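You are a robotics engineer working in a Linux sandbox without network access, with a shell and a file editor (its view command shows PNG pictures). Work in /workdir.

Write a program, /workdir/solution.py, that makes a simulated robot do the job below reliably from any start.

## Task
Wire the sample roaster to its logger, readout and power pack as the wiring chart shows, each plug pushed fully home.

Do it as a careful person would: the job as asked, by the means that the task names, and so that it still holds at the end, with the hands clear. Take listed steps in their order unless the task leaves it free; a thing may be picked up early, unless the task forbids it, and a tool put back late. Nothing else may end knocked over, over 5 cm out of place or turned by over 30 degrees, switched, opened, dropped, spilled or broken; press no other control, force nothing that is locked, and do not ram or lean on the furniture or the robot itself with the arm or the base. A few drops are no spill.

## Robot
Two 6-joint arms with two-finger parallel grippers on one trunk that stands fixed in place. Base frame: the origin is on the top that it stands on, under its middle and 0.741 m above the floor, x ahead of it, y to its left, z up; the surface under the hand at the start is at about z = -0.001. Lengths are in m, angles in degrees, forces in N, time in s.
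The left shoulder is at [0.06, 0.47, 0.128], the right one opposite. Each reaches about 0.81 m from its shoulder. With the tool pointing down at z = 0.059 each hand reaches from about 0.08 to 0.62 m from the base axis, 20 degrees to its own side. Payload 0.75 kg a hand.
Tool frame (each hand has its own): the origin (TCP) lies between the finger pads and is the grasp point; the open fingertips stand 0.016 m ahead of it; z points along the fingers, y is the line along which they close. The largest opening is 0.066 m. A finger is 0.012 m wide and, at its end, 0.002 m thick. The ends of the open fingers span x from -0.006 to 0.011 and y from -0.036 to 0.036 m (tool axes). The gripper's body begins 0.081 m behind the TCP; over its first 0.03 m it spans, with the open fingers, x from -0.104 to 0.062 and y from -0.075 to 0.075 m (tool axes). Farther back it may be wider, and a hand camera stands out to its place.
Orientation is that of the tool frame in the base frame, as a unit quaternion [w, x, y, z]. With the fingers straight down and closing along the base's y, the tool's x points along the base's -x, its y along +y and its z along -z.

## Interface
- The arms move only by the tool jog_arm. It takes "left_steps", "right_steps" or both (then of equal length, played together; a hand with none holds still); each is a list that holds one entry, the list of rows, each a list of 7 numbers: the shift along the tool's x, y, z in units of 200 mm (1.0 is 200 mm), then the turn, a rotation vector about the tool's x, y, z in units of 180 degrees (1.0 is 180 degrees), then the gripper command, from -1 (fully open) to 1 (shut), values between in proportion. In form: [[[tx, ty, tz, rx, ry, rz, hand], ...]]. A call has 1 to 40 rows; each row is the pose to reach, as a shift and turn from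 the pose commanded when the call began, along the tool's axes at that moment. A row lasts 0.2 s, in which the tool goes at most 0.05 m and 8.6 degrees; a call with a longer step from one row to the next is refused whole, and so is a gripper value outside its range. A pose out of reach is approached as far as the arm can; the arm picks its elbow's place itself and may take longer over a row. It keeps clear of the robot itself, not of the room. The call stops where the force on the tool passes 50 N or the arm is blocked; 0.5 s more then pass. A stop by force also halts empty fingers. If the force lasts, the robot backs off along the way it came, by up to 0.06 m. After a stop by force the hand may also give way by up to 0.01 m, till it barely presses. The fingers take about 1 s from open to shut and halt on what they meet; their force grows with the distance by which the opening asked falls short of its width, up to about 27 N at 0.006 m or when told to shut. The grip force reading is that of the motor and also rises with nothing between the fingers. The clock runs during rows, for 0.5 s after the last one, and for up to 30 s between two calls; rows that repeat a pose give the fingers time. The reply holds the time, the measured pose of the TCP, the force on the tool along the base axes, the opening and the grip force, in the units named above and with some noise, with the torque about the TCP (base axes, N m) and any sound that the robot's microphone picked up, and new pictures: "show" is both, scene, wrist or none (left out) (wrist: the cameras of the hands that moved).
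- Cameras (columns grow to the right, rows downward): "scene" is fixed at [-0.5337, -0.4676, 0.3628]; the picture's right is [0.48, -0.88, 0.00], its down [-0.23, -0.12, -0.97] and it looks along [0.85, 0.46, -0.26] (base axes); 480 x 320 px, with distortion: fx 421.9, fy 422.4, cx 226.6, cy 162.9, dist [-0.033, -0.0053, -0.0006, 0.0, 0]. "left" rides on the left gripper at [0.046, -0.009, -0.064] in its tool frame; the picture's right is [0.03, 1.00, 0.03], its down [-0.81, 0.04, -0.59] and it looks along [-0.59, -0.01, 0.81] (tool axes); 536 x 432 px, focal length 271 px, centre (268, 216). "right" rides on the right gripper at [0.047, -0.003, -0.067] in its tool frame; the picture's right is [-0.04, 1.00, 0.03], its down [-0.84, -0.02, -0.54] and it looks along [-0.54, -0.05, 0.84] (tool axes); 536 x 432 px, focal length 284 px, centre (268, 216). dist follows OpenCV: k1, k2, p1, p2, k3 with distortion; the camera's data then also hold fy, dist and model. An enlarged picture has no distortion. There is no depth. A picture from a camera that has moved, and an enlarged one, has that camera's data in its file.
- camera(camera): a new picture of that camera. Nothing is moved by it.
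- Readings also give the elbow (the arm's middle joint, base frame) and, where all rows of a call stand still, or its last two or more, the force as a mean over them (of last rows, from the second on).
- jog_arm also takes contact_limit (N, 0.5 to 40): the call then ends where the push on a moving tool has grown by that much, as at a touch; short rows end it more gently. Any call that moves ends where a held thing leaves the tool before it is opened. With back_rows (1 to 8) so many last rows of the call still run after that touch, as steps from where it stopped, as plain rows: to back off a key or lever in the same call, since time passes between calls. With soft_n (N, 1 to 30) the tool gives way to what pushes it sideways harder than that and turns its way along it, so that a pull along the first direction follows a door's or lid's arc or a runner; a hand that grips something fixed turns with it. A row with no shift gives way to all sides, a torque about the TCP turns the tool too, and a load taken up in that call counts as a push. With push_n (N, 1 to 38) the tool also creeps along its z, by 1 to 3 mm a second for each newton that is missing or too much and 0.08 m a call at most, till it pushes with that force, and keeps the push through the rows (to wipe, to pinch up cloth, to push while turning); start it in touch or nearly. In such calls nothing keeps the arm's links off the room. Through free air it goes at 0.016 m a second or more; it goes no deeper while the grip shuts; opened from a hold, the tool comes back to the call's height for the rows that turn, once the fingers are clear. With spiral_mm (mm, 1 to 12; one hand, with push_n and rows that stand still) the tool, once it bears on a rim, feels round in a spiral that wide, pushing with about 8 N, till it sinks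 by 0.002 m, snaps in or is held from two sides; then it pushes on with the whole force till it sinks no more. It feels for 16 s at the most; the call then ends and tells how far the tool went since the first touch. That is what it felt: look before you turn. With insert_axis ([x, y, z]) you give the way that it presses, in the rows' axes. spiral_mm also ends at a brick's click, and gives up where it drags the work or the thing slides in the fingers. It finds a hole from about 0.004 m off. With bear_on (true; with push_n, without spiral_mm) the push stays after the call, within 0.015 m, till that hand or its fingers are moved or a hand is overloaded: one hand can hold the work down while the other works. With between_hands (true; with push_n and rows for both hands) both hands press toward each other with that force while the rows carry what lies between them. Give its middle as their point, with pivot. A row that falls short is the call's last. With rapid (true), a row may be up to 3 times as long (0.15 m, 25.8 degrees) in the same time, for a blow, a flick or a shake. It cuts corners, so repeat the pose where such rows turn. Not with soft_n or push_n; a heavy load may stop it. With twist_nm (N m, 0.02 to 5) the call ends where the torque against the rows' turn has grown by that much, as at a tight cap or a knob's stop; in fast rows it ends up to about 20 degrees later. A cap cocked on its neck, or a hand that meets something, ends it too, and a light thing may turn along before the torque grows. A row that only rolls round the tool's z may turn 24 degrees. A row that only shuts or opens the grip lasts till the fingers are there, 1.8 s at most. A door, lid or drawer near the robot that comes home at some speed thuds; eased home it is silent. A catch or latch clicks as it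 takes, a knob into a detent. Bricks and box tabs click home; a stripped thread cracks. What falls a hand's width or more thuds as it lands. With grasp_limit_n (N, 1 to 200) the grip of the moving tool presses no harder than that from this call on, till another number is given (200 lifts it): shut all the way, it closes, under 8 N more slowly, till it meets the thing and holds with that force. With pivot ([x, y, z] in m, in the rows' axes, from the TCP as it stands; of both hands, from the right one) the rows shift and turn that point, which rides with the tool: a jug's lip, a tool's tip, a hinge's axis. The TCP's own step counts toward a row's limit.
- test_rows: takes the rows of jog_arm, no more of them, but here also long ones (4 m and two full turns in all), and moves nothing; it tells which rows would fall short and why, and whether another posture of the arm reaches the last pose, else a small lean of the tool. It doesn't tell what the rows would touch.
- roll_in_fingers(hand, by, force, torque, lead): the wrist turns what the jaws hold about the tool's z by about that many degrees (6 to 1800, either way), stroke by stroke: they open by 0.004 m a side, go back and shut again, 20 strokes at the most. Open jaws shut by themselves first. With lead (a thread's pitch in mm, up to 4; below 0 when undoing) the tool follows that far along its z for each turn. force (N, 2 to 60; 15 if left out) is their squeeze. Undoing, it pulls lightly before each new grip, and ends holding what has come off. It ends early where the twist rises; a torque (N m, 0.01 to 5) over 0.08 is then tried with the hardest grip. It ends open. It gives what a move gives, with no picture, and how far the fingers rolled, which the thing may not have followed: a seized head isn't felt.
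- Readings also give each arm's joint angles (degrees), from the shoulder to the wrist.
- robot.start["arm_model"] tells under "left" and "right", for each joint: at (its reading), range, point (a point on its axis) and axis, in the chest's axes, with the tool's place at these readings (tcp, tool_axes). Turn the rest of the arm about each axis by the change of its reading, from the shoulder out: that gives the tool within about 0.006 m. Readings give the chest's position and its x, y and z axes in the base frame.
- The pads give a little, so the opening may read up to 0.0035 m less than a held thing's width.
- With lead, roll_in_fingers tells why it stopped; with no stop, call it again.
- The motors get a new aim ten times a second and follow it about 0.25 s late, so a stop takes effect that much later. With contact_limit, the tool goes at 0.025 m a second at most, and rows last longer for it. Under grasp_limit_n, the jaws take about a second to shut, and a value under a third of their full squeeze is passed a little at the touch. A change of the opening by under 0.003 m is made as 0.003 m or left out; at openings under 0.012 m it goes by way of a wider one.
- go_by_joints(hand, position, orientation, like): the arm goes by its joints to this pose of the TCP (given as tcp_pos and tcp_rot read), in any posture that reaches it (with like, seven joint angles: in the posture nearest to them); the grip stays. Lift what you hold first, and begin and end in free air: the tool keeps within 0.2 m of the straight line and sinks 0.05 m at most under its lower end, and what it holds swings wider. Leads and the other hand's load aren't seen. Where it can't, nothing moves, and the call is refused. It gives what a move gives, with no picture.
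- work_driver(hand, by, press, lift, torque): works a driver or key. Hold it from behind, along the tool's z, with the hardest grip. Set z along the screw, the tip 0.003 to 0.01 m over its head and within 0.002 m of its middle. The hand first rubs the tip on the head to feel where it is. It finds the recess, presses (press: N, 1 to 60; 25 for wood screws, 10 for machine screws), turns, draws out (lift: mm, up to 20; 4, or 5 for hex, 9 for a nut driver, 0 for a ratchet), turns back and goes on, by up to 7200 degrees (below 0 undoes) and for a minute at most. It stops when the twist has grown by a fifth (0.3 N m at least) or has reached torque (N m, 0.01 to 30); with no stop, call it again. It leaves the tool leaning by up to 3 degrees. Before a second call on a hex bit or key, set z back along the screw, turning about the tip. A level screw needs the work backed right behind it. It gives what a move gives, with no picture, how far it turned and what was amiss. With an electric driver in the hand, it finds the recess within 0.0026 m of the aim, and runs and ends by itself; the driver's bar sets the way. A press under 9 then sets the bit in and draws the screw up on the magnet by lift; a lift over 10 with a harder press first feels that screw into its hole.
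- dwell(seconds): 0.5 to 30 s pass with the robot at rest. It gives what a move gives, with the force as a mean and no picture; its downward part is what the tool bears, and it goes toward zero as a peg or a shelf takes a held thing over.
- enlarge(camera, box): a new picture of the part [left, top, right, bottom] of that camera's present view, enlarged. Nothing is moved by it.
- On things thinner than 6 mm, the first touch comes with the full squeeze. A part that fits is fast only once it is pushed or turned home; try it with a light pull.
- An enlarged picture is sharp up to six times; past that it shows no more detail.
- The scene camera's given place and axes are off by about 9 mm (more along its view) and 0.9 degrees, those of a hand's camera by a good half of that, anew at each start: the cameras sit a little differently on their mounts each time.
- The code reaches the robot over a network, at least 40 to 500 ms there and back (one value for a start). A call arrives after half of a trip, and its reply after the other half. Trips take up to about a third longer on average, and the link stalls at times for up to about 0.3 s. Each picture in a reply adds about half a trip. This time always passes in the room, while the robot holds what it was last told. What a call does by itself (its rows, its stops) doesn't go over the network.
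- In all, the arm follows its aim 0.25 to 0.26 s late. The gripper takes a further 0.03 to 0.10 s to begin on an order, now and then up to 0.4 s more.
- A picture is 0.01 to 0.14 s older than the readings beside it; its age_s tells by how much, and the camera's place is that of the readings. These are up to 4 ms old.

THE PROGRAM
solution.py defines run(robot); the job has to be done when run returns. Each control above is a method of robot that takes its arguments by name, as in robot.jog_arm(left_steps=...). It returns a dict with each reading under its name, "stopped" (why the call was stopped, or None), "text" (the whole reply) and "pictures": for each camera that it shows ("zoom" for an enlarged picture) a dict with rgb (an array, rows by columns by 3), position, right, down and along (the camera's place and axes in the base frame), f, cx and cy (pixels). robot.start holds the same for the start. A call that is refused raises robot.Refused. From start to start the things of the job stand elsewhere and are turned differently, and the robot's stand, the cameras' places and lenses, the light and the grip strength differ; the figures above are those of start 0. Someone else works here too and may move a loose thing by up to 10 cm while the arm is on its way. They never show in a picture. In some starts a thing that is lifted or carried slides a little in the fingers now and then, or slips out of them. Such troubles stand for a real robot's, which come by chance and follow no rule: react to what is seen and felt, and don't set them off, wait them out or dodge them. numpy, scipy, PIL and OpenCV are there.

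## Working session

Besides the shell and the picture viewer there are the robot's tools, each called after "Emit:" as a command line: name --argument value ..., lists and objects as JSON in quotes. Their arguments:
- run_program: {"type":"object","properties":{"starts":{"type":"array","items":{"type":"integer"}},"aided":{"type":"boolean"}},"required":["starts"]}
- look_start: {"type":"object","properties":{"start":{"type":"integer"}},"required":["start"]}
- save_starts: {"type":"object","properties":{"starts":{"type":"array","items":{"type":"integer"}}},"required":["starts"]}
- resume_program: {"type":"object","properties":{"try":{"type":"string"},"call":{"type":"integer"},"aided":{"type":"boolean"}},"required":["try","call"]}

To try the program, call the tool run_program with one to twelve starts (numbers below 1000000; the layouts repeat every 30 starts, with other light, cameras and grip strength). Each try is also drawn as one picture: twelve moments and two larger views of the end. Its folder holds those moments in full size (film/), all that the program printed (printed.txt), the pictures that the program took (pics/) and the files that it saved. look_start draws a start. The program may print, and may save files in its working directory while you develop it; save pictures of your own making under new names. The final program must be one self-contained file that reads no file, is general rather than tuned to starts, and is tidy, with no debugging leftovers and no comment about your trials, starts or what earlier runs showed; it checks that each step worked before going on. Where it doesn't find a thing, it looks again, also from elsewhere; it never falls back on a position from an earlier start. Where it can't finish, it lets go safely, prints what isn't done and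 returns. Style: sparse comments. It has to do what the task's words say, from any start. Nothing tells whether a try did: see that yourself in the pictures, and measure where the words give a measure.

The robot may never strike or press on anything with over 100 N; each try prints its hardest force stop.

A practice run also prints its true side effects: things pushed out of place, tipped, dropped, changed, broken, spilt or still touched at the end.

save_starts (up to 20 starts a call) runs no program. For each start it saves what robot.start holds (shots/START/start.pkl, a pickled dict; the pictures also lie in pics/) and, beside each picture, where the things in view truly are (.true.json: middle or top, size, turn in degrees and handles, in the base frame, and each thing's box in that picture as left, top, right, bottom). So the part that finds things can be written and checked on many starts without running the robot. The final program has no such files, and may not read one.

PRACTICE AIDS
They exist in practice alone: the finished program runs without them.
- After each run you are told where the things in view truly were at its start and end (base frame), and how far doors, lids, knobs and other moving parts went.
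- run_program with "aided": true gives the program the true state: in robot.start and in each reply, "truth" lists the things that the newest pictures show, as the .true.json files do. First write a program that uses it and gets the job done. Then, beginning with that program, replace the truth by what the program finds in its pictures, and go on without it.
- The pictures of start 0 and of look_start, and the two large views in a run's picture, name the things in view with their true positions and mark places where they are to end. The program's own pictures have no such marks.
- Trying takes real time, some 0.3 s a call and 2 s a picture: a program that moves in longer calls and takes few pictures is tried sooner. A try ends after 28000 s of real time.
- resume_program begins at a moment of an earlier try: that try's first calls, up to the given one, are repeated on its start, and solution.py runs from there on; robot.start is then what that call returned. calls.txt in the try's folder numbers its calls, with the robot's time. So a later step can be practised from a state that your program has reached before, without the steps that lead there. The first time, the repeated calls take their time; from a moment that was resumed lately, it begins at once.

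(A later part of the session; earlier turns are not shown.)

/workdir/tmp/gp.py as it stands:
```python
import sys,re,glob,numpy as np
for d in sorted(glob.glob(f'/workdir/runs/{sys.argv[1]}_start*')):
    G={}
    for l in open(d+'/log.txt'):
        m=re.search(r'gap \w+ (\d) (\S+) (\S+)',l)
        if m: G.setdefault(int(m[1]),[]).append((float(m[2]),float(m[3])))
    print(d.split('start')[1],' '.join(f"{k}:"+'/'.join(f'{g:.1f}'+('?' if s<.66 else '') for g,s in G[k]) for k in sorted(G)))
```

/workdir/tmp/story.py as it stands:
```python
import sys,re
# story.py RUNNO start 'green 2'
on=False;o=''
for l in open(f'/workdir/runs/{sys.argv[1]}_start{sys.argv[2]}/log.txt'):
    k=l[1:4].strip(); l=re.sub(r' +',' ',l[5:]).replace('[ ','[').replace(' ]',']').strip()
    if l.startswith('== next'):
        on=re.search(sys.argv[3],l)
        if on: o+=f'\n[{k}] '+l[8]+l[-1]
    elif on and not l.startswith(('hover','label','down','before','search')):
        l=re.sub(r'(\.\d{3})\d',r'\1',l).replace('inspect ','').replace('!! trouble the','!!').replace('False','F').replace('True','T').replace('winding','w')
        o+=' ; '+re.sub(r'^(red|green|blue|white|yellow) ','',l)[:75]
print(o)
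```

Emit:
run_program --starts '[150,151,152,153,154,155,156,157,158,159,160,161]'

```text
start 150: the program ran to its end; ended at 1026 s after 539 calls; force stops 1, the hardest at 57 N; side effects: none; picture: runs/022_start150/film.png
truly, at the start (base frame, m): red lead middle [0.218, -0.025, 0.001]; red plug middle [0.308, 0.185, 0.005], turned -9.0 degrees; red plug middle [0.16, -0.241, 0.005], turned -180.0 degrees; yellow lead middle [0.157, -0.104, 0.003]; yellow plug middle [0.129, -0.332, 0.005], turned 171.0 degrees; green lead middle [0.284, -0.067, 0.003]; green plug middle [0.376, 0.093, 0.005], turned -48.0 degrees; green plug middle [0.302, -0.235, 0.005], turned -143.0 degrees; blue lead middle [0.245, -0.196, 0.001]; blue plug middle [0.258, -0.042, 0.005], turned -18.0 degrees; blue plug middle [0.202, -0.357, 0.005], turned 152.0 degrees; white lead middle [0.148, -0.125, 0.003]; white plug middle [0.224, 0.059, 0.005], turned -34.0 degrees; white plug middle [0.087, -0.316, 0.005], turned 152.0 degrees; wiring chart middle [0.513, -0.207, 0.165], turned -105.0 degrees; tube cap middle [0.319, 0.377, 0.006], turned -96.0 degrees
truly, at the end (base frame, m): red lead middle [0.303, 0.12, 0.013]; red plug middle [0.441, 0.218, 0.031], turned -105.0 degrees; red plug middle [0.37, -0.037, 0.031], turned -105.0 degrees; yellow lead middle [0.292, 0.078, 0.013]; yellow plug middle [0.428, 0.168, 0.031], turned -105.0 degrees; yellow plug middle [0.359, -0.078, 0.031], turned -105.0 degrees; green lead middle [0.301, 0.084, 0.014]; green plug middle [0.414, 0.117, 0.031], turned -105.0 degrees; green plug middle [0.38, 0.003, 0.031], turned -105.0 degrees; blue lead middle [0.249, -0.181, 0.014]; blue plug middle [0.345,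 -0.118, 0.031], turned -105.0 degrees; blue plug middle [0.302, -0.28, 0.031], turned -105.0 degrees; white lead middle [0.227, -0.246, 0.014]; white plug middle [0.335, -0.158, 0.031], turned -105.0 degrees; white plug middle [0.269, -0.406, 0.031], turned -105.0 degrees; tube cap middle [0.222, 0.425, 0.006], turned -73.0 degrees
truly, parts that move: light switch rocker turns from -7 (shut) to 7 (open) degrees: 7 at the start, 7 to 7 on the way, 7 at the end

start 151: the program ran to its end; ended at 718 s after 429 calls; force stops 0; side effects: none; picture: runs/022_start151/film.png
truly, at the start (base frame, m): red lead middle [0.314, 0.046, 0.002]; red plug middle [0.315, 0.279, 0.004], turned 14.0 degrees; red plug middle [0.312, -0.186, 0.004], turned -180.0 degrees; yellow lead middle [0.289, -0.049, -0.001]; yellow plug middle [0.224, 0.177, 0.003], turned 16.0 degrees; yellow plug middle [0.353, -0.274, 0.003], turned -164.0 degrees; green lead middle [0.316, 0.105, -0.001]; green plug middle [0.374, 0.272, 0.003], turned -46.0 degrees; green plug middle [0.351, -0.08, 0.003], turned -162.0 degrees; blue lead middle [0.453, -0.117, -0.001]; blue plug middle [0.456, 0.055, 0.003], turned -6.0 degrees; blue plug middle [0.442, -0.288, 0.003], turned 169.0 degrees; white lead middle [0.26, -0.114, -0.001]; white plug middle [0.22, 0.085, 0.003], turned -2.0 degrees; white plug middle [0.298, -0.312, 0.003], turned -170.0 degrees; wiring chart middle [0.655, -0.067, 0.154], turned -85.0 degrees
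truly, at the end (base frame, m): red lead middle [0.339, 0.212, 0.011]; red plug middle [0.456, 0.085, 0.03], turned -85.0 degrees; yellow lead middle [0.341, 0.165, 0.012]; yellow plug middle [0.459, 0.042, 0.03], turned -85.0 degrees; green lead middle [0.347, 0.18, 0.012]; green plug middle [0.445, 0.243, 0.03], turned -86.0 degrees; blue lead middle [0.383, -0.092, 0.013]; blue plug middle [0.46, 0.0, 0.03], turned -86.0 degrees; blue plug middle [0.473, -0.167, 0.03], turned -85.0 degrees; white lead middle [0.389, -0.186, 0.015]; white plug middle [0.464, -0.043, 0.03], turned -86.0 degrees; white plug middle [0.484, -0.297, 0.03], turned -85.0 degrees; tube cap middle [0.307, 0.457, 0.004], turned -125.0 degrees; tube cap middle [0.213, 0.534, 0.004], turned -61.0 degrees; tube cap middle [0.307, 0.555, 0.004], turned -92.0 degrees; tube cap middle [0.153, 0.557, 0.004], turned -120.0 degrees

start 152: the program ran to its end; ended at 1074 s after 583 calls; force stops 0; side effects: none; picture: runs/022_start152/film.png
truly, at the start (base frame, m): red lead middle [0.294, 0.051, -0.001]; red plug middle [0.282, 0.284, 0.002], turned 7.0 degrees; red plug middle [0.256, -0.155, 0.003], turned 128.0 degrees; yellow lead middle [0.173, -0.04, -0.001]; yellow plug middle [0.16, 0.186, 0.002], turned 8.0 degrees; yellow plug middle [0.067, -0.217, 0.002], turned 103.0 degrees; green lead middle [0.345, 0.01, -0.001]; green plug middle [0.356, 0.204, 0.002], turned -3.0 degrees; green plug middle [0.353, -0.183, 0.002], turned -171.0 degrees; blue lead middle [0.321, -0.128, -0.001]; blue plug middle [0.318, 0.043, 0.003], turned -5.0 degrees; blue plug middle [0.364, -0.293, 0.003], turned -156.0 degrees; white lead middle [0.337, -0.038, 0.0];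 white plug middle [0.333, 0.15, 0.003], turned -2.0 degrees; white plug middle [0.38, -0.219, 0.002], turned 165.0 degrees; wiring chart middle [0.582, -0.11, 0.16], turned -92.0 degrees
truly, at the end (base frame, m): red lead middle [0.305, 0.155, 0.01]; red plug middle [0.412, 0.289, 0.029], turned -92.0 degrees; red plug middle [0.402, 0.024, 0.03], turned -91.0 degrees; yellow lead middle [0.297, 0.114, 0.01]; yellow plug middle [0.41, 0.236, 0.029], turned -92.0 degrees; yellow plug middle [0.401, -0.02, 0.029], turned -91.0 degrees; green lead middle [0.348, 0.07, 0.013]; green plug middle [0.408, 0.181, 0.029], turned -91.0 degrees; green plug middle [0.403, 0.066, 0.029], turned -73.0 degrees; blue lead middle [0.311, -0.144, 0.013]; blue plug middle [0.397, -0.062, 0.03], turned -92.0 degrees; blue plug middle [0.392, -0.229, 0.029], turned -92.0 degrees; white lead middle [0.321, -0.21, 0.017]; white plug middle [0.396, -0.105, 0.029], turned -92.0 degrees; white plug middle [0.388, -0.359, 0.029], turned -92.0 degrees; tube cap middle [0.204, 0.414, 0.003], turned -115.0 degrees

start 153: the program ran to its end; ended at 923 s after 452 calls; force stops 0; side effects: none; picture: runs/022_start153/film.png
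truly, at the start (base frame, m): red lead middle [0.307, 0.14, -0.006]; red plug middle [0.331, 0.368, -0.003], turned -17.0 degrees; red plug middle [0.323, -0.09, -0.003], turned 178.0 degrees; yellow lead middle [0.218, -0.141, -0.005]; yellow plug middle [0.256, 0.074, -0.002], turned 18.0 degrees; yellow plug middle [0.164, -0.354, -0.003], turned -157.0 degrees; green lead middle [0.374, 0.04, -0.004]; green plug middle [0.4, 0.228, -0.003], turned -17.0 degrees; green plug middle [0.414, -0.133, -0.002], turned -145.0 degrees; blue lead middle [0.387, -0.125, -0.005]; blue plug middle [0.356, 0.042, -0.002], turned 11.0 degrees; blue plug middle [0.363, -0.284, -0.003], turned 138.0 degrees; white lead middle [0.28, -0.078, -0.006]; white plug middle [0.283, 0.123, -0.003], turned -1.0 degrees; white plug middle [0.278, -0.279, -0.003], turned 179.0 degrees; wiring chart middle [0.627, -0.09, 0.149], turned -93.0 degrees
truly, at the end (base frame, m): red lead middle [0.352, 0.167, 0.004]; red plug middle [0.466, 0.293, 0.023], turned -92.0 degrees; red plug middle [0.45, 0.028, 0.023], turned -93.0 degrees; yellow lead middle [0.348, 0.127, 0.005]; yellow plug middle [0.448, -0.013, 0.023], turned -92.0 degrees; green lead middle [0.391, 0.17, 0.004]; green plug middle [0.452, 0.069, 0.023], turned -93.0 degrees; blue lead middle [0.359, -0.131, 0.004]; blue plug middle [0.444, -0.053, 0.022], turned -93.0 degrees; blue plug middle [0.436, -0.223, 0.023], turned -90.0 degrees; white lead middle [0.352, -0.223, 0.006]; white plug middle [0.442, -0.093, 0.023], turned -95.0 degrees; white plug middle [0.431, -0.352, 0.023], turned -93.0 degrees; tube cap middle [0.324, 0.468, -0.001], turned -60.0 degrees; tube cap middle [0.435, 0.413, -0.001], turned -57.0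 degrees

start 154: the program ran to its end; ended at 1035 s after 491 calls; force stops 1, the hardest at 50 N; side effects: none; picture: runs/022_start154/film.png
truly, at the start (base frame, m): red lead middle [0.323, 0.035, -0.002]; red plug middle [0.412, 0.244, 0.001], turned -9.0 degrees; red plug middle [0.209, -0.164, 0.001], turned 154.0 degrees; yellow lead middle [0.157, -0.029, -0.003]; yellow plug middle [0.285, 0.145, 0.001], turned -7.0 degrees; yellow plug middle [0.016, -0.192, 0.001], turned 179.0 degrees; green lead middle [0.315, -0.024, -0.002]; green plug middle [0.34, 0.167, 0.001], turned -7.0 degrees; green plug middle [0.284, -0.215, 0.001], turned 171.0 degrees; blue lead middle [0.223, -0.236, -0.001]; blue plug middle [0.251, -0.068, 0.007], turned -5.0 degrees; blue plug middle [0.176, -0.4, 0.001], turned 164.0 degrees; white lead middle [0.233, -0.107, -0.002]; white plug middle [0.251, 0.09, 0.001], turned 4.0 degrees; white plug middle [0.163, -0.276, 0.001], turned 117.0 degrees; tube cap middle [0.362, 0.447, 0.002], turned -141.0 degrees
truly, at the end (base frame, m): red lead middle [0.297, 0.064, 0.006]; red plug middle [0.429, 0.166, 0.027], turned -102.0 degrees; red plug middle [0.37, -0.092, 0.027], turned -102.0 degrees; yellow lead middle [0.286, 0.02, 0.008]; yellow plug middle [0.418, 0.115, 0.027], turned -102.0 degrees; yellow plug middle [0.361, -0.133, 0.027], turned -102.0 degrees; green lead middle [0.294, 0.028, 0.011]; green plug middle [0.407, 0.065, 0.027], turned -102.0 degrees; green plug middle [0.379, -0.052, 0.027], turned -102.0 degrees; blue lead middle [0.251, -0.239, 0.01]; blue plug middle [0.35, -0.173, 0.027], turned -102.0 degrees; blue plug middle [0.315, -0.338, 0.027], turned -102.0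 degrees; white lead middle [0.231, -0.329, 0.009]; white plug middle [0.342, -0.214, 0.027], turned -102.0 degrees; white plug middle [0.288, -0.465, 0.027], turned -102.0 degrees; tube cap middle [0.252, 0.488, 0.002], turned -98.0 degrees

start 155: the program ran to its end; ended at 936 s after 484 calls; force stops 0; side effects: none; picture: runs/022_start155/film.png
truly, at the start (base frame, m): red lead middle [0.286, 0.011, -0.004]; red plug middle [0.346, 0.227, -0.001], turned -47.0 degrees; red plug middle [0.26, -0.221, -0.001], turned 168.0 degrees; yellow lead middle [0.117, -0.143, -0.005]; yellow plug middle [0.208, 0.039, -0.001], turned -50.0 degrees; yellow plug middle [0.152, -0.359, -0.001], turned -170.0 degrees; green lead middle [0.388, -0.031, -0.004]; green plug middle [0.399, 0.133, -0.001], turned 41.0 degrees; green plug middle [0.362, -0.198, -0.001], turned -151.0 degrees; blue lead middle [0.311, -0.171, -0.005]; blue plug middle [0.35, -0.009, -0.001], turned -1.0 degrees; blue plug middle [0.302, -0.333, -0.001], turned -158.0 degrees; white lead middle [0.281, -0.127, -0.005]; white plug middle [0.311, 0.045, -0.001], turned 23.0 degrees; white plug middle [0.233, -0.291, -0.001], turned -158.0 degrees; wiring chart middle [0.574, -0.172, 0.143], turned -96.0 degrees
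truly, at the end (base frame, m): red lead middle [0.333, 0.104, 0.01]; red plug middle [0.467, 0.216, 0.026], turned -101.0 degrees; red plug middle [0.415, -0.045, 0.026], turned -101.0 degrees; yellow lead middle [0.325, 0.059, 0.007]; yellow plug middle [0.456, 0.162, 0.026], turned -101.0 degrees; yellow plug middle [0.407, -0.088, 0.026], turned -101.0 degrees; green lead middle [0.338, 0.08, 0.009]; green plug middle [0.446, 0.109, 0.026], turned -101.0 degrees; green plug middle [0.424, -0.003, 0.026], turned -101.0 degrees; blue lead middle [0.298, -0.195, 0.009]; blue plug middle [0.396, -0.13, 0.026], turned -101.0 degrees; blue plug middle [0.365, -0.293, 0.026], turned -101.0 degrees; white lead middle [0.278, -0.277, 0.008]; white plug middle [0.389, -0.172, 0.026], turned -102.0 degrees; white plug middle [0.34, -0.421, 0.026], turned -102.0 degrees; tube cap middle [0.236, 0.462, 0.0], turned -114.0 degrees

start 156: the program ran to its end; ended at 798 s after 469 calls; force stops 0; side effects: none; picture: runs/022_start156/film.png
truly, at the start (base frame, m): red lead middle [0.22, -0.007, -0.001]; red plug middle [0.288, 0.197, 0.003], turned -49.0 degrees; red plug middle [0.218, -0.234, 0.003], turned 165.0 degrees; green lead middle [0.308, -0.022, -0.001]; green plug middle [0.405, 0.111, 0.003], turned -76.0 degrees; green plug middle [0.313, -0.208, 0.003], turned -172.0 degrees; blue lead middle [0.358, -0.131, -0.001]; blue plug middle [0.417, 0.027, 0.003], turned -19.0 degrees; blue plug middle [0.328, -0.296, 0.003], turned 179.0 degrees; white plug middle [0.14, 0.008, 0.004], turned 17.0 degrees; white plug middle [0.171, -0.391, 0.003], turned -177.0 degrees; wiring chart middle [0.544, -0.242, 0.155], turned -101.0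 degrees; tube cap middle [0.465, 0.308, 0.004], turned -104.0 degrees
truly, at the end (base frame, m): red lead middle [0.31, 0.064, 0.01]; red plug middle [0.443, 0.175, 0.029], turned -101.0 degrees; red plug middle [0.389, -0.084, 0.029], turned -101.0 degrees; yellow lead middle [0.302, 0.025, 0.011]; yellow plug middle [0.434, 0.125, 0.029], turned -101.0 degrees; yellow plug middle [0.381, -0.125, 0.029], turned -102.0 degrees; green lead middle [0.312, 0.037, 0.012]; green plug middle [0.424, 0.075, 0.029], turned -101.0 degrees; green plug middle [0.397, -0.044, 0.029], turned -101.0 degrees; blue lead middle [0.274, -0.232, 0.013]; blue plug middle [0.371, -0.165, 0.029], turned -100.0 degrees; blue plug middle [0.34, -0.33, 0.029], turned -101.0 degrees; white lead middle [0.256, -0.317, 0.014]; white plug middle [0.364, -0.205, 0.029], turned -101.0 degrees; white plug middle [0.315, -0.458, 0.029], turned -101.0 degrees; tube cap middle [0.271, 0.404, 0.004], turned -56.0 degrees

start 157: the program ran to its end; ended at 772 s after 453 calls; force stops 0; side effects: none; picture: runs/022_start157/film.png
truly, at the start (base frame, m): red lead middle [0.31, 0.023, 0.001]; red plug middle [0.356, 0.248, 0.005], turned -26.0 degrees; red plug middle [0.264, -0.205, 0.005], turned 159.0 degrees; yellow lead middle [0.131, 0.105, 0.001]; yellow plug middle [0.25, 0.279, 0.005], turned -54.0 degrees; yellow plug middle [0.155, -0.105, 0.005], turned -155.0 degrees; green lead middle [0.299, -0.072, 0.005]; green plug middle [0.285, 0.121, 0.005], turned -171.0 degrees; green plug middle [0.281, -0.265, 0.005], turned -9.0 degrees; blue lead middle [0.33, -0.28, 0.001]; blue plug middle [0.357, -0.125, 0.005], turned -6.0 degrees; blue plug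 middle [0.282, -0.441, 0.005], turned 168.0 degrees; white lead middle [0.192, -0.155, 0.001]; white plug middle [0.247, 0.033, 0.005], turned -10.0 degrees; white plug middle [0.23, -0.331, 0.005], turned -135.0 degrees; wiring chart middle [0.544, -0.206, 0.165], turned -104.0 degrees
truly, at the end (base frame, m): red lead middle [0.324, 0.114, 0.015]; red plug middle [0.46, 0.22, 0.032], turned -104.0 degrees; red plug middle [0.395, -0.038, 0.032], turned -104.0 degrees; yellow lead middle [0.31, 0.069, 0.013]; yellow plug middle [0.447, 0.167, 0.032], turned -104.0 degrees; yellow plug middle [0.385, -0.08, 0.032], turned -103.0 degrees; green lead middle [0.319, 0.077, 0.019]; green plug middle [0.434, 0.115, 0.032], turned 76.0 degrees; green plug middle [0.406, 0.004, 0.032], turned 76.0 degrees; blue lead middle [0.273, -0.177, 0.014]; blue plug middle [0.372, -0.121, 0.031], turned -104.0 degrees; blue plug middle [0.333, -0.283, 0.032], turned -104.0 degrees; white lead middle [0.247, -0.27, 0.015]; white plug middle [0.362, -0.163, 0.032], turned -104.0 degrees; white plug middle [0.302, -0.41, 0.032], turned -104.0 degrees; tube cap middle [0.321, 0.423, 0.006], turned -63.0 degrees

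start 158: the program ran to its end; ended at 829 s after 476 calls; force stops 1, the hardest at 56 N; side effects: none; picture: runs/022_start158/film.png
truly, at the start (base frame, m): red lead middle [0.345, 0.036, 0.001]; red plug middle [0.342, 0.263, 0.005], turned -8.0 degrees; red plug middle [0.346, -0.189, 0.005], turned 158.0 degrees; yellow lead middle [0.238, -0.003, 0.001]; yellow plug middle [0.276, 0.225, 0.005], turned -19.0 degrees; yellow plug middle [0.159, -0.213, 0.005], turned 147.0 degrees; green lead middle [0.447, 0.04, 0.001]; green plug middle [0.407, 0.214, 0.005], turned 49.0 degrees; green plug middle [0.432, -0.152, 0.005], turned 180.0 degrees; blue lead middle [0.402, -0.178, 0.001]; blue plug middle [0.399, -0.009, 0.005], turned 1.0 degrees; blue plug middle [0.342, -0.325, 0.005], turned 133.0 degrees; white lead middle [0.275, -0.112, 0.001]; white plug middle [0.269, 0.085, 0.005], turned 5.0 degrees; white plug middle [0.216, -0.297, 0.005], turned 155.0 degrees; wiring chart middle [0.666, -0.162, 0.151], turned -90.0 degrees
truly, at the end (base frame, m): red lead middle [0.362, 0.094, 0.012]; red plug middle [0.468, -0.04, 0.031], turned -90.0 degrees; yellow lead middle [0.364, 0.059, 0.012]; yellow plug middle [0.47, 0.173, 0.031], turned -90.0 degrees; yellow plug middle [0.468, -0.082, 0.031], turned -90.0 degrees; green lead middle [0.369, 0.061, 0.014]; green plug middle [0.47, 0.121, 0.031], turned -90.0 degrees; green plug middle [0.468, 0.002, 0.031], turned -89.0 degrees; blue lead middle [0.385, -0.198, 0.014]; blue plug middle [0.466, -0.124, 0.031], turned -90.0 degrees; blue plug middle [0.467, -0.292, 0.031], turned -90.0 degrees; white lead middle [0.381, -0.299, 0.012]; white plug middle [0.466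, -0.166, 0.031], turned -90.0 degrees; white plug middle [0.467, -0.422, 0.031], turned -90.0 degrees; tube cap middle [0.215, 0.426, 0.006], turned -74.0 degrees; tube cap middle [0.262, 0.327, 0.006], turned -64.0 degrees

start 159: the program ran to its end; ended at 886 s after 439 calls; force stops 0; side effects: none; picture: runs/022_start159/film.png
truly, at the start (base frame, m): red lead middle [0.323, 0.071, -0.004]; red plug middle [0.397, 0.29, 0.0], turned -25.0 degrees; red plug middle [0.243, -0.148, 0.0], turned 158.0 degrees; yellow lead middle [0.21, -0.056, -0.004]; yellow plug middle [0.24, 0.159, 0.0], turned 19.0 degrees; yellow plug middle [0.132, -0.273, 0.0], turned 163.0 degrees; green lead middle [0.34, -0.128, -0.003]; green plug middle [0.388, 0.056, 0.0], turned 6.0 degrees; green plug middle [0.294, -0.316, 0.001], turned 170.0 degrees; blue lead middle [0.312, -0.231, -0.004]; blue plug middle [0.303, -0.062, 0.0], turned 1.0 degrees; blue plug middle [0.33, -0.397, 0.0], turned 178.0 degrees; white lead middle [0.193, -0.083, -0.003]; white plug middle [0.179, 0.114, 0.0], turned -12.0 degrees; white plug middle [0.204, -0.281, 0.0], turned 168.0 degrees; wiring chart middle [0.546, -0.144, 0.16], turned -99.0 degrees
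truly, at the end (base frame, m): red lead middle [0.307, 0.133, 0.008]; red plug middle [0.432, 0.247, 0.026], turned -98.0 degrees; red plug middle [0.391, -0.016, 0.026], turned -98.0 degrees; yellow lead middle [0.298, 0.086, 0.008]; yellow plug middle [0.424, 0.194, 0.026], turned -98.0 degrees; yellow plug middle [0.385, -0.058, 0.026], turned -98.0 degrees; green lead middle [0.308, 0.107, 0.009]; green plug middle [0.417, 0.142, 0.026], turned -99.0 degrees; green plug middle [0.397, 0.026, 0.026], turned -98.0 degrees; blue lead middle [0.282, -0.173, 0.01]; blue plug middle [0.377, -0.099, 0.027], turned -98.0 degrees; blue plug middle [0.353, -0.265, 0.026], turned -98.0 degrees; white lead middle [0.267, -0.261, 0.011]; white plug middle [0.371, -0.141, 0.027], turned -99.0 degrees; white plug middle [0.335, -0.394, 0.026], turned -99.0 degrees; tube cap middle [0.222, 0.38, 0.001], turned -129.0 degrees

start 160: the program ran to its end; ended at 1000 s after 582 calls; force stops 1, the hardest at 50 N; side effects: none; picture: runs/022_start160/film.png
truly, at the start (base frame, m): red lead middle [0.368, -0.126, -0.001]; red plug middle [0.333, 0.091, 0.003], turned -12.0 degrees; red plug middle [0.397, -0.345, 0.003], turned -139.0 degrees; yellow lead middle [0.184, -0.081, -0.001]; yellow plug middle [0.205, 0.108, 0.003], turned 51.0 degrees; yellow plug middle [0.102, -0.288, 0.003], turned 175.0 degrees; green lead middle [0.408, -0.058, -0.001]; green plug middle [0.411, 0.122, 0.003], turned -27.0 degrees; green plug middle [0.408, -0.243, 0.003], turned 159.0 degrees; blue lead middle [0.326, -0.197, -0.001]; blue plug middle [0.351, -0.03, 0.003], turned -10.0 degrees; blue plug middle [0.322, -0.36, 0.003], turned -162.0 degrees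; white lead middle [0.268, -0.013, -0.001]; white plug middle [0.348, 0.167, 0.003], turned -40.0 degrees; white plug middle [0.269, -0.205, 0.003], turned -156.0 degrees; wiring chart middle [0.614, -0.183, 0.148], turned -99.0 degrees
truly, at the end (base frame, m): red lead middle [0.369, 0.114, 0.011]; red plug middle [0.499, 0.233, 0.029], turned -99.0 degrees; red plug middle [0.454, -0.029, 0.029], turned -99.0 degrees; yellow lead middle [0.365, 0.082, 0.01]; yellow plug middle [0.49, 0.181, 0.029], turned -99.0 degrees; yellow plug middle [0.447, -0.07, 0.029], turned -99.0 degrees; green lead middle [0.37, 0.077, 0.012]; green plug middle [0.482, 0.129, 0.029], turned -99.0 degrees; green plug middle [0.46, 0.013, 0.029], turned -99.0 degrees; blue lead middle [0.346, -0.177, 0.01]; blue plug middle [0.438, -0.111, 0.029], turned -100.0 degrees; blue plug middle [0.411, -0.277, 0.029], turned -100.0 degrees; white lead middle [0.326, -0.271, 0.012]; white plug middle [0.432, -0.153, 0.029], turned -99.0 degrees; white plug middle [0.391, -0.405, 0.029], turned -99.0 degrees; tube cap middle [0.269, 0.448, 0.004], turned -123.0 degrees

start 161: the program ran to its end; ended at 1004 s after 496 calls; force stops 0; side effects: none; picture: runs/022_start161/film.png
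truly, at the start (base frame, m): red lead middle [0.251, -0.042, -0.005]; red plug middle [0.352, 0.13, -0.002], turned -71.0 degrees; red plug middle [0.267, -0.267, -0.002], turned -172.0 degrees; yellow lead middle [0.267, -0.16, -0.006]; yellow plug middle [0.334, 0.065, -0.002], turned -17.0 degrees; green lead middle [0.351, -0.11, -0.005]; green plug middle [0.379, 0.08, -0.002], turned 2.0 degrees; green plug middle [0.295, -0.296, -0.002], turned 161.0 degrees; blue lead middle [0.332, -0.202, -0.005]; blue plug middle [0.399, -0.046, -0.002], turned -30.0 degrees; blue plug middle [0.269, -0.359, -0.002], turned 131.0 degrees; white lead middle [0.208, -0.143, -0.006]; white plug middle [0.193, 0.055, -0.002], turned 2.0 degrees; tube cap middle [0.349, 0.415, -0.001], turned -133.0 degrees; tube cap middle [0.391, 0.352, -0.001], turned -139.0 degrees; dust cover middle [0.416, 0.635, 0.023], turned -104.0 degrees
truly, at the end (base frame, m): red lead middle [0.341, 0.076, 0.006]; red plug middle [0.465, 0.162, 0.024], turned -104.0 degrees; red plug middle [0.399, -0.095, 0.024], turned -103.0 degrees; yellow lead middle [0.313, 0.002, 0.005]; yellow plug middle [0.452, 0.111, 0.024], turned -104.0 degrees; yellow plug middle [0.389, -0.135, 0.024], turned -105.0 degrees; green lead middle [0.325, 0.024, 0.007]; green plug middle [0.44, 0.06, 0.024], turned -104.0 degrees; green plug middle [0.409, -0.054, 0.024], turned -103.0 degrees; blue lead middle [0.287, -0.22, 0.009]; blue plug middle [0.376, -0.175, 0.024], turned -108.0 degrees; blue plug middle [0.337, -0.339, 0.024], turned -104.0 degrees; white lead middle [0.254, -0.325, 0.006]; white plug middle [0.367, -0.217, 0.024], turned -105.0 degrees; white plug middle [0.306, -0.465, 0.024], turned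 -104.0 degrees; tube cap middle [0.349, 0.415, -0.001], turned -133.0 degrees
```

```bash
cd /workdir && cp -r dev old/dev_v5b; python3 -W ignore tmp/ov.py 022 | cut -c1-600; python3 -W ignore tmp/gp.py 022
```

```text
150: b8. g2. g3. b6. r0.s r4. w9L w9Ls y1L w9L y1.s y5. w9[!104 hoverfit] w9T[!110 cordalone] w7. w9T w9L w9.. ++++++++++
151: b8. g2. g3. b6. r0.ss r4. y1L y1.ss y5. w9. w7. ++++++++++
152: w9R b8. g2.s r0.s g3[!47 notdown] g3L w9T[!58 cordalone] r4. b6[!68 gone]sss g3.s w9L b6^T w9. w7^T[!105 r-notthere] w7. b6. y1L y1.s y5. ++++++++++
153: b8.sss g2.s g3^[!37 wait-b] b8. g3^T b6. g3. r0. r4. w9. w7. y1.s y5. ++++++++++
154:sssss g2.ss g3. b8[~38reach][!38 r-notthere] y1.sss r0Lsss r0.sss r4^[!73 wait-b] b8. r4. b6. w9L w9. w7. y5. ++++++++++
155: b8. b6. g2L g2. g3^T g3.. w9. y1.ss w7^[!76 wait-r] y5[!80 notdown]s y5. r0. r4^T r4. w7. ++++++++++
156: g2. g3. b8R b8.ss r0. w9[~53reach][!53 r-notthere] b6. r4T r4. w9[~76reach][!76 r-notthere] w7. w9T w9.. y1.s y5. ++++++++++
157: r0. b8L g2.s g3^[!39 wait-b] r4. b8. b6. g3^Ts g3. w9. w7. y1. y5. ++++++++++
158: g2L g2. g3R g3. b8. b6. r0. r4^T r4. w9...s w7. y1. y5L y5. ++++++++++
159: b8P r0. b8. w9..s g2R b6^[!50 wait-g] r4. g2.s g3. b6. w7. y1. y5. ++++++++++
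160: g2. b8. b6^T b6. r0.s g3^[!55 nohand] g3^[!59 nohand] w9..ss r4^T r4. g3^T[!85 noroom] g3^T[!90 noroom] g3^T[!95 noroom] w7. y1L y1.ss y5. g3OVERU(behind)[~127pop]L g2. g3^T g3. ++++++++++
161: r0. r4. b8L b8. b6. g2[!54 the left arm cannot reach a pose] g2[!59 the left arm cannot reach a pose] g3Ts g3L g3. g2. y1. y5. w9. w7.(body) ++++++++++
150 0:-0.0/0.1 1:0.0/0.0 2:-0.1/0.1 3:-0.1/0.2 4:-0.0/-0.0 5:0.1/0.0 6:-0.1/0.1 7:0.1/0.1 8:0.1/0.2 9:0.2
151 0:0.0/0.1 1:0.0/0.0 2:-0.0/0.1 3:0.4/0.5 4:0.4/0.4 5:-0.0/0.0 6:-0.1/0.1 7:0.1 8:-0.1/-0.0 9:0.1/0.1
152 0:0.0/0.0 1:-0.0/0.1 2:-0.2/0.2 3:0.3/0.7 4:-0.1/-0.1 5:-0.1 6:0.1/-0.1 7:0.1/0.1 8:0.2/0.5 9:0.1/0.1
153 0:-0.0/0.1 1:0.1/0.1 2:0.1/0.2 3:0.1/0.1 4:0.2/0.2 5:0.0 6:-0.1/0.2 7:0.4/0.4 8:0.3/0.5 9:0.0/0.0
154 0:0.1/0.2 1:0.2/0.2 2:0.0/0.1 3:0.6/0.7 4:0.1/0.1 5:0.1 6:0.2/0.2 7:-0.0/-0.0 8:0.3/0.4 9:0.0/0.0
155 0:-0.1/-0.1 1:-0.0/0.1 2:0.1/0.1 3:-0.0/-0.1 4:-0.1/-0.1 5:0.0/0.2 6:-0.0/0.2 7:0.1 8:0.2/0.1 9:0.0/0.7
156 0:-0.1/0.1 1:-0.0/0.0 2:-0.1/0.1 3:0.7/0.6 4:-0.1/0.2 5:-0.0 6:0.4/0.6 7:0.1/0.1 8:0.1/0.2 9:0.1/0.1
157 0:-0.1/0.4 1:-0.2/-0.0 2:-0.1/-0.1 3:-0.2/-0.1 4:-0.1/0.1 5:0.3 6:0.2/0.2 7:0.1/0.1 8:0.1/0.2 9:-0.0/0.1
158 0:-0.2/0.1 1:-0.3/-0.1 2:-0.0/0.4 3:-0.2/0.0 4:0.1/0.3 5:-0.1 6:-0.2/-0.1 7:0.2/0.2 8:0.3/0.3 9:0.4/0.4
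159 0:-0.1/0.0 1:0.1/0.1 2:-0.0/0.1 3:0.3/0.3 4:-0.2/0.1 5:0.0 6:-0.1/-0.0 7:0.1/0.1 8:-0.2/-0.1 9:-0.2/0.0
160 0:-0.2/-0.1 1:0.1/0.1 2:0.1/0.3/-0.1/-0.0 3:0.2 4:0.3/0.5 5:0.1/0.2 6:0.2/0.7 7:0.2/0.1 8:0.7/0.6 9:0.2/0.1
161 0:0.2/0.4 1:0.0/0.1 2:-0.1/0.2 3:0.1/0.3 4:0.0/0.1 5:0.2/0.1 6:0.0/0.5 7:0.2 8:0.0/1.1/-0.1 9:0.0/0.1
```

```bash
cd /workdir && python3 tmp/story.py 022 154 'blue 8' | cut -c1-330; python3 tmp/story.py 022 156 'white 9' | cut -c1-330; python3 tmp/story.py 022 161 'green' | cut -c1-200;  python3 tmp/story.py 022 150 'white 9' | cut -c1-230; python3 tmp/story.py 022 153 'blue 8' | head -2 | cut -c1-900; python3 tmp/story.py 022 160 'green 3' | cut -c1-230; python3 tmp/story.py 022 152 'white' | cut -c1-260
```

```text
[36] b8 ; [0.181 -0.398 0.001] -105 0.91 d [-0.137 0.007] ; grip 0.02 right 25 0 F w -93 hind 0.0 ; ~ 325.6 ["right hand out of reach, : row 22 (row 22: the arm would meet the ; !! right arm did not get where it was sent
[73] b8 ; [0.181 -0.398 0.001] -105 0.93 d [-0.137 0.007] ; grip 0.38 right 35 0.003 F w -93 hind 0.0 ; miss [1.2 -0.8 -0.2] ; shut 14.8 roll -0.0 ; held [6.5 -0.3 15.1] [-0.1 0.2 -0.6] 1.0 ; sight [0. 0.08 0.19] 0.98 ; advance [1.8 0.6 -0.4] for 0.0 -0.0 0.0 ; f [-15. -0. 4.] [14. 2. -11.] [25. 8. -13.] ; press 10 [5. -0.2 -0.3

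[51] w9 ; [0.171 -0.392 0.005] -87 0.99 d [-0.168 0.006] ; grip 1.16 right 40 0 F w -76 hind 0.0 ; ~ 347.7 ["right hand out of reach, : row 21 (row 21: the arm would meet the ; !! right arm did not get where it was sent
[74] w9 ; [0.171 -0.392 0.005] -87 0.99 d [-0.168 0.006] ; grip 1.66 right 40 -0.004 F w -76 hind 0.0 ; ~ 490.9 ["right hand out of reach, : row 24 (row 24: the arm would meet the ; !! right arm did not get where it was sent
[86] w9 ; [0.164 -0.381 0.005] -58 0.9 d [-0.177 0.006] ; tow 0.14 9 right [-0.002 0.06 0.] beyond 0.0 ; aside 72 0.5 0.001802622498274672 ; cord 2.6
[91] w9 ; [0.147 -0.329 0.005] -67 0.99 d [-0.202 0.006] ; grip 0.02 right 25 0 F w -56 hind 0.0 ; miss [-0.9 0.5 -0.2] ; shut 15.1 roll -0.0 ; held [2.4 0. 17.] [0.6 0.1 -1.1] 0.96 ; sight [0. 0.22 -0.11] 0.97 ; advance [0.6 0.1 -0.8] for 0.1 -0.0 -0.0 ; f [-27. 3. 13.] [32. 8. -15.] [38. -3. -14.] ; press 10 [0.5 0. -1.7] ; ad

[50] g2 ; [0.358 0.023 -0.002] 66 0.97 d [-0.078 0.007] ; grip 0.19 left 30 0 F w 80 hind 0.0 ; !! left arm cannot reach a pose
[56] g2 ; [0.357 0.023 -0.003] 66 0.97 d [-0.078 0.006] ; grip 0.66 left 30 0.003 F w 80 hind 0.0 ; !! left arm cannot reach a pose
[61] g3 ; [0.220 -0.332 -0.002] -99 0.92 d [-0.127 0.007] ; tow 0.48 39 left [0.089 0.081 0.] beyond 0.0 ; aside 78 -2.7 0.0 ; cord 2.3
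[68] g3 ; [0.244 -0.257 -0.002] -120 0.9 d [-0.121 0.007] ; grip 1.54 right 20 0 T w -106 hind 0.101 ; miss [-0.9 -0.8 0.1] ; shut 15.3 roll -0.0 ; spot ready -106 -63 0 ; lay down [0.293 -0.227 -0.00
[74] g3 ; [0.293 -0.225 -0.003] -78 0.92 d [-0.081 0.006] ; grip 0.02 right 25 0 F w -64 hind 0.0 ; miss [-0.1 -0.2 0.5] ; shut 15.1 roll -0.0 ; held [2.9 -0.3 18.] [-1.8 -4.5 0.4] 0.95 ; sight [0. 0.
[82] g2 ; [0.406 0.131 -0.003] 60 1.0 d [-0.057 0.006] ; grip 0.1 left 35 0 F w 74 hind 0.0 ; miss [0.2 -0.1 -1.3] ; shut 15.3 roll -0.0 ; held [2.5 -0.7 15.1] [-0.1 0.2 0.5] 1.0 ; sight [0. 0.01 -0.6

[60] w9 ; [0.081 -0.315 0.003] -119 1.0 d [-0.213 0.006] ; grip 1.72 right 25 0 F w -103 hind 0.0 ; miss [-0.1 0.8 1.2] ; shut 15.0 roll -0.0 ; spot reachable -103 -103 0 ; lay down [0.026 -0.263 0.003] -118
[66] w9 ; [0.027 -0.269 0.004] -119 0.92 d [-0.277 0.007] ; grip 1.29 right 20 0 T w -104 hind 0.0 ; miss [1.3 -1. -0.3] ; shut 15.0 roll 0.0 ; spot ready -104 0 0 ; lay down [0.027 -0.259 0.003] -16
[79] w9 ; [0.006 -0.282 0.004] -58 0.91 d [-0.294 0.007] ; grip 1.51 right 10 -0.004 T w -42 hind 0.0 ; miss [0.9 0.9 0.5] ; shut 15.0 roll 0.0 ; spot ready -42 0 0 ; lay down [0.029 -0.252 0.003] -16
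[101] w9 ; [0.000 -0.293 0.004] -57 0.88 d [-0.297 0.007] ; grip 1.74 right 0 0 T w -42 hind 0.0 ; !! white plug does not lie as it seemed to
[106] w9 ; [0.000 -0.293 0.003] -57 0.9 d [-0.297 0.007] ; tow 0.1 1 right [-0.022 0.034 0.] beyond 0.0 ; aside 142 -0.6 0.03207023411371234 ; cord 14.6 ; !! fingers do not hold the white cord alone
[120] w9 ; [-0.010 -0.292 0.003] -113 0.92 d [-0.308 0.006] ; tow 0.1 1 right [0.016 0.037 0.] beyond 0.0 ; aside 75 -1.7 0.0 ; cord 5.3
[125] w9 ; [0.005 -0.261 0.004] -105 0.91 d [-0.301 0.007] ; grip 1.22 right 25 0 T w -89 hind 0.0 ; miss [0.8 -0.2 1.4] ; shut 15.0 roll 0.0 ; spot ready -89 0 0 ; lay down [0.028 -0.256 0.003] -16
[130] w9 ; [0.026 -0.258 0.004] -40 0.94 d [-0.281 0.007] ; grip 0.51 right 10 -0.004 F w -24 hind 0.0 ; miss [-0.9 -0.1 0.3] ; shut 15.0 roll 0.01 ; held [-0.9 -0.4 16.9] [-0.7 3.8 -1.1] 0.83 ; sight [-0. -0.42 -0.55] 0.98 ; adva

[14] b8 ; [0.363 -0.285 -0.001] -132 0.95 d [-0.085 0.006] ; grip 0.41 right 10 -0.008 F w -129 hind 0.0 ; miss [-0.4 -0.5 -0.2] ; shut 15.3 roll -0.0 ; held [-5.8 -0.6 18.9] [-2. -1.3 -0.3] 0.95 ; sight [0. -0.25 -0.15] 0.97 ; advance [0.7 -0.2 -0.1] for 0.0 -0.0 -0.0 ; f [-18. -3. 2.] [22. 8. -2.] [30. 13. -3.] ; press 10 [2.9 1.5 -0.7] ; f [-3. 0. 0.] [6. 2. -3.] [38. 12. -3.] ; press 17.5 [24.2 -3.7 7.7] ; held [-5.9 -0.2 14.1] [0. -1.1 6.9] 0.68

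[51] g3 ; [0.366 -0.163 0.000] -80 0.87 d [-0.076 0.007] ; snare 0.035 blue ; !! trouble no hand can get at the green plug
[55] g3 ; [0.366 -0.163 0.001] -80 0.91 d [-0.076 0.007] ; snare 0.035 blue ; !! trouble no hand can get at the green plug
[81] g3 ; [0.370 -0.162 0.000] -80 0.87 d [-0.073 0.006] ; snare 0.035 blue ; tow 0.12 8 right [-0.027 0.117 0.] beyond 0.035 ; aside 61 -0.6 0.0665808039376538 ; !!re is no room for the fingers beside the green cord
[86] g3 ; [0.370 -0.162 0.000] -80 0.97 d [-0.073 0.006] ; snare 0.035 blue ; tow 0.12 8 right [-0.028 0.117 0.] beyond 0.035 ; aside 60 -0.7 0.0649627329192547 ; !!re is no room for the fingers beside the green cord
[91] g3 ; [0.370 -0.162 0.000] -80 0.92 d [-0.072 0.006] ; snare 0.035 blue ; tow 0.12 8 right [-0.029 0.116 0.] beyond 0.035 ; aside 61 -1.0 0.0640788297440065 ; !!re is no room for the fingers beside the green cord
[126] g3 ; start over ; gap green 2 0.32 1.0 left tilt -1.2 0.5 ; unplug ; regrip -0.003 15.1 ; ~ 816.8 ['heard: pop'] ; held [-0.2 -0.4 20.5] [0. -0.8 0.3] 0.97 ; spot ready 1 0 0 ; lay down [0.268 0.172 0.000] -10
[138] g3 ; [0.366 -0.125 0.000] -74 0.93 d [-0.083 0.006] ; snare 0.005 blue ; tow 0.1 2 right [-0.065 0.063 0.] beyond 0.005 ; aside 75 -0.4 0.0 ; cord 2.4
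[143] g3 ; [0.306 -0.073 0.001] -54 0.97 d [-0.151 0.007] ; grip 0.02 left 25 0 F w -45 hind 0.0 ; miss [0.6 -0.2 -0.3] ; shut 15.0 roll 0.0 ; held [3.8 -0.4 16.5] [0.7 0.4 -0.1] 0.97 ; sight [0. -0.15 -0.03] 0.96 ; advance [1.1 -

[14] w9 ; [0.372 -0.222 0.004] -106 0.99 d [-0.026 0.007] ; rake 0.015 0 right 30
[53] w9 ; [0.313 -0.188 0.003] -91 0.86 d [-0.087 0.007] ; tow 0.09 1 right [0.003 0.06 0.] beyond 0.0 ; aside 93 -3.4 0.0 ; cord 0.0 ; !! fingers do not hold the white cord alone
[80] w9 ; [0.355 -0.120 0.004] -163 0.95 d [-0.048 0.007] ; grip 1.23 right 25 0 T w -160 hind 0.002 ; miss [0.5 -1.1 0.1] ; shut 15.2 roll -0.0 ; spot ready -160 0 0 ; lay down [0.272 -0.147 0.003] -3
[92] w9 ; [0.237 -0.137 0.005] -80 0.89 d [-0.165 0.008] ; grip 0.03 right 25 0 F w -78 hind 0.002 ; miss [-1.1 0.7 0.6] ; shut 15.2 roll -0.0 ; held [3.8 -2.2 19.6] [-0.2 -0.6 -1.8] 0.96 ; sight [0. -0.83 0.34] 0.98 ; advance [0. 0.2 -0.7] for 0.1 -0.0 -0.0 ;
[101] w7 ; [0.314 0.015 0.003] 120 0.86 d [-0.094 0.007] ; snare 0.025 green ; tow 0.12 6 right [-0.008 -0.12 0.] beyond 0.025 ; aside 78 -0.7 0.00895652173913044 ; cord 1.8 ; ~ 756.6 ["stopped in row 8 (right hand): the force on the tool changed by a ; !! rig
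[106] w7 ; [0.301 -0.015 0.004] 89 0.98 d [-0.106 0.007] ; grip 0.02 right 25 0 F w 91 hind 0.0 ; miss [0.7 -0.3 2.] ; shut 15.2 roll 0.0 ; held [4.4 -2.2 18.7] [-0.6 -3.2 -1.] 0.91 ; sight [0. 0. 0.13] 0.98 ; advance [0.6 -0.2 -0.4] for 0.0 -0.0 -0.0 ; f [-15
```

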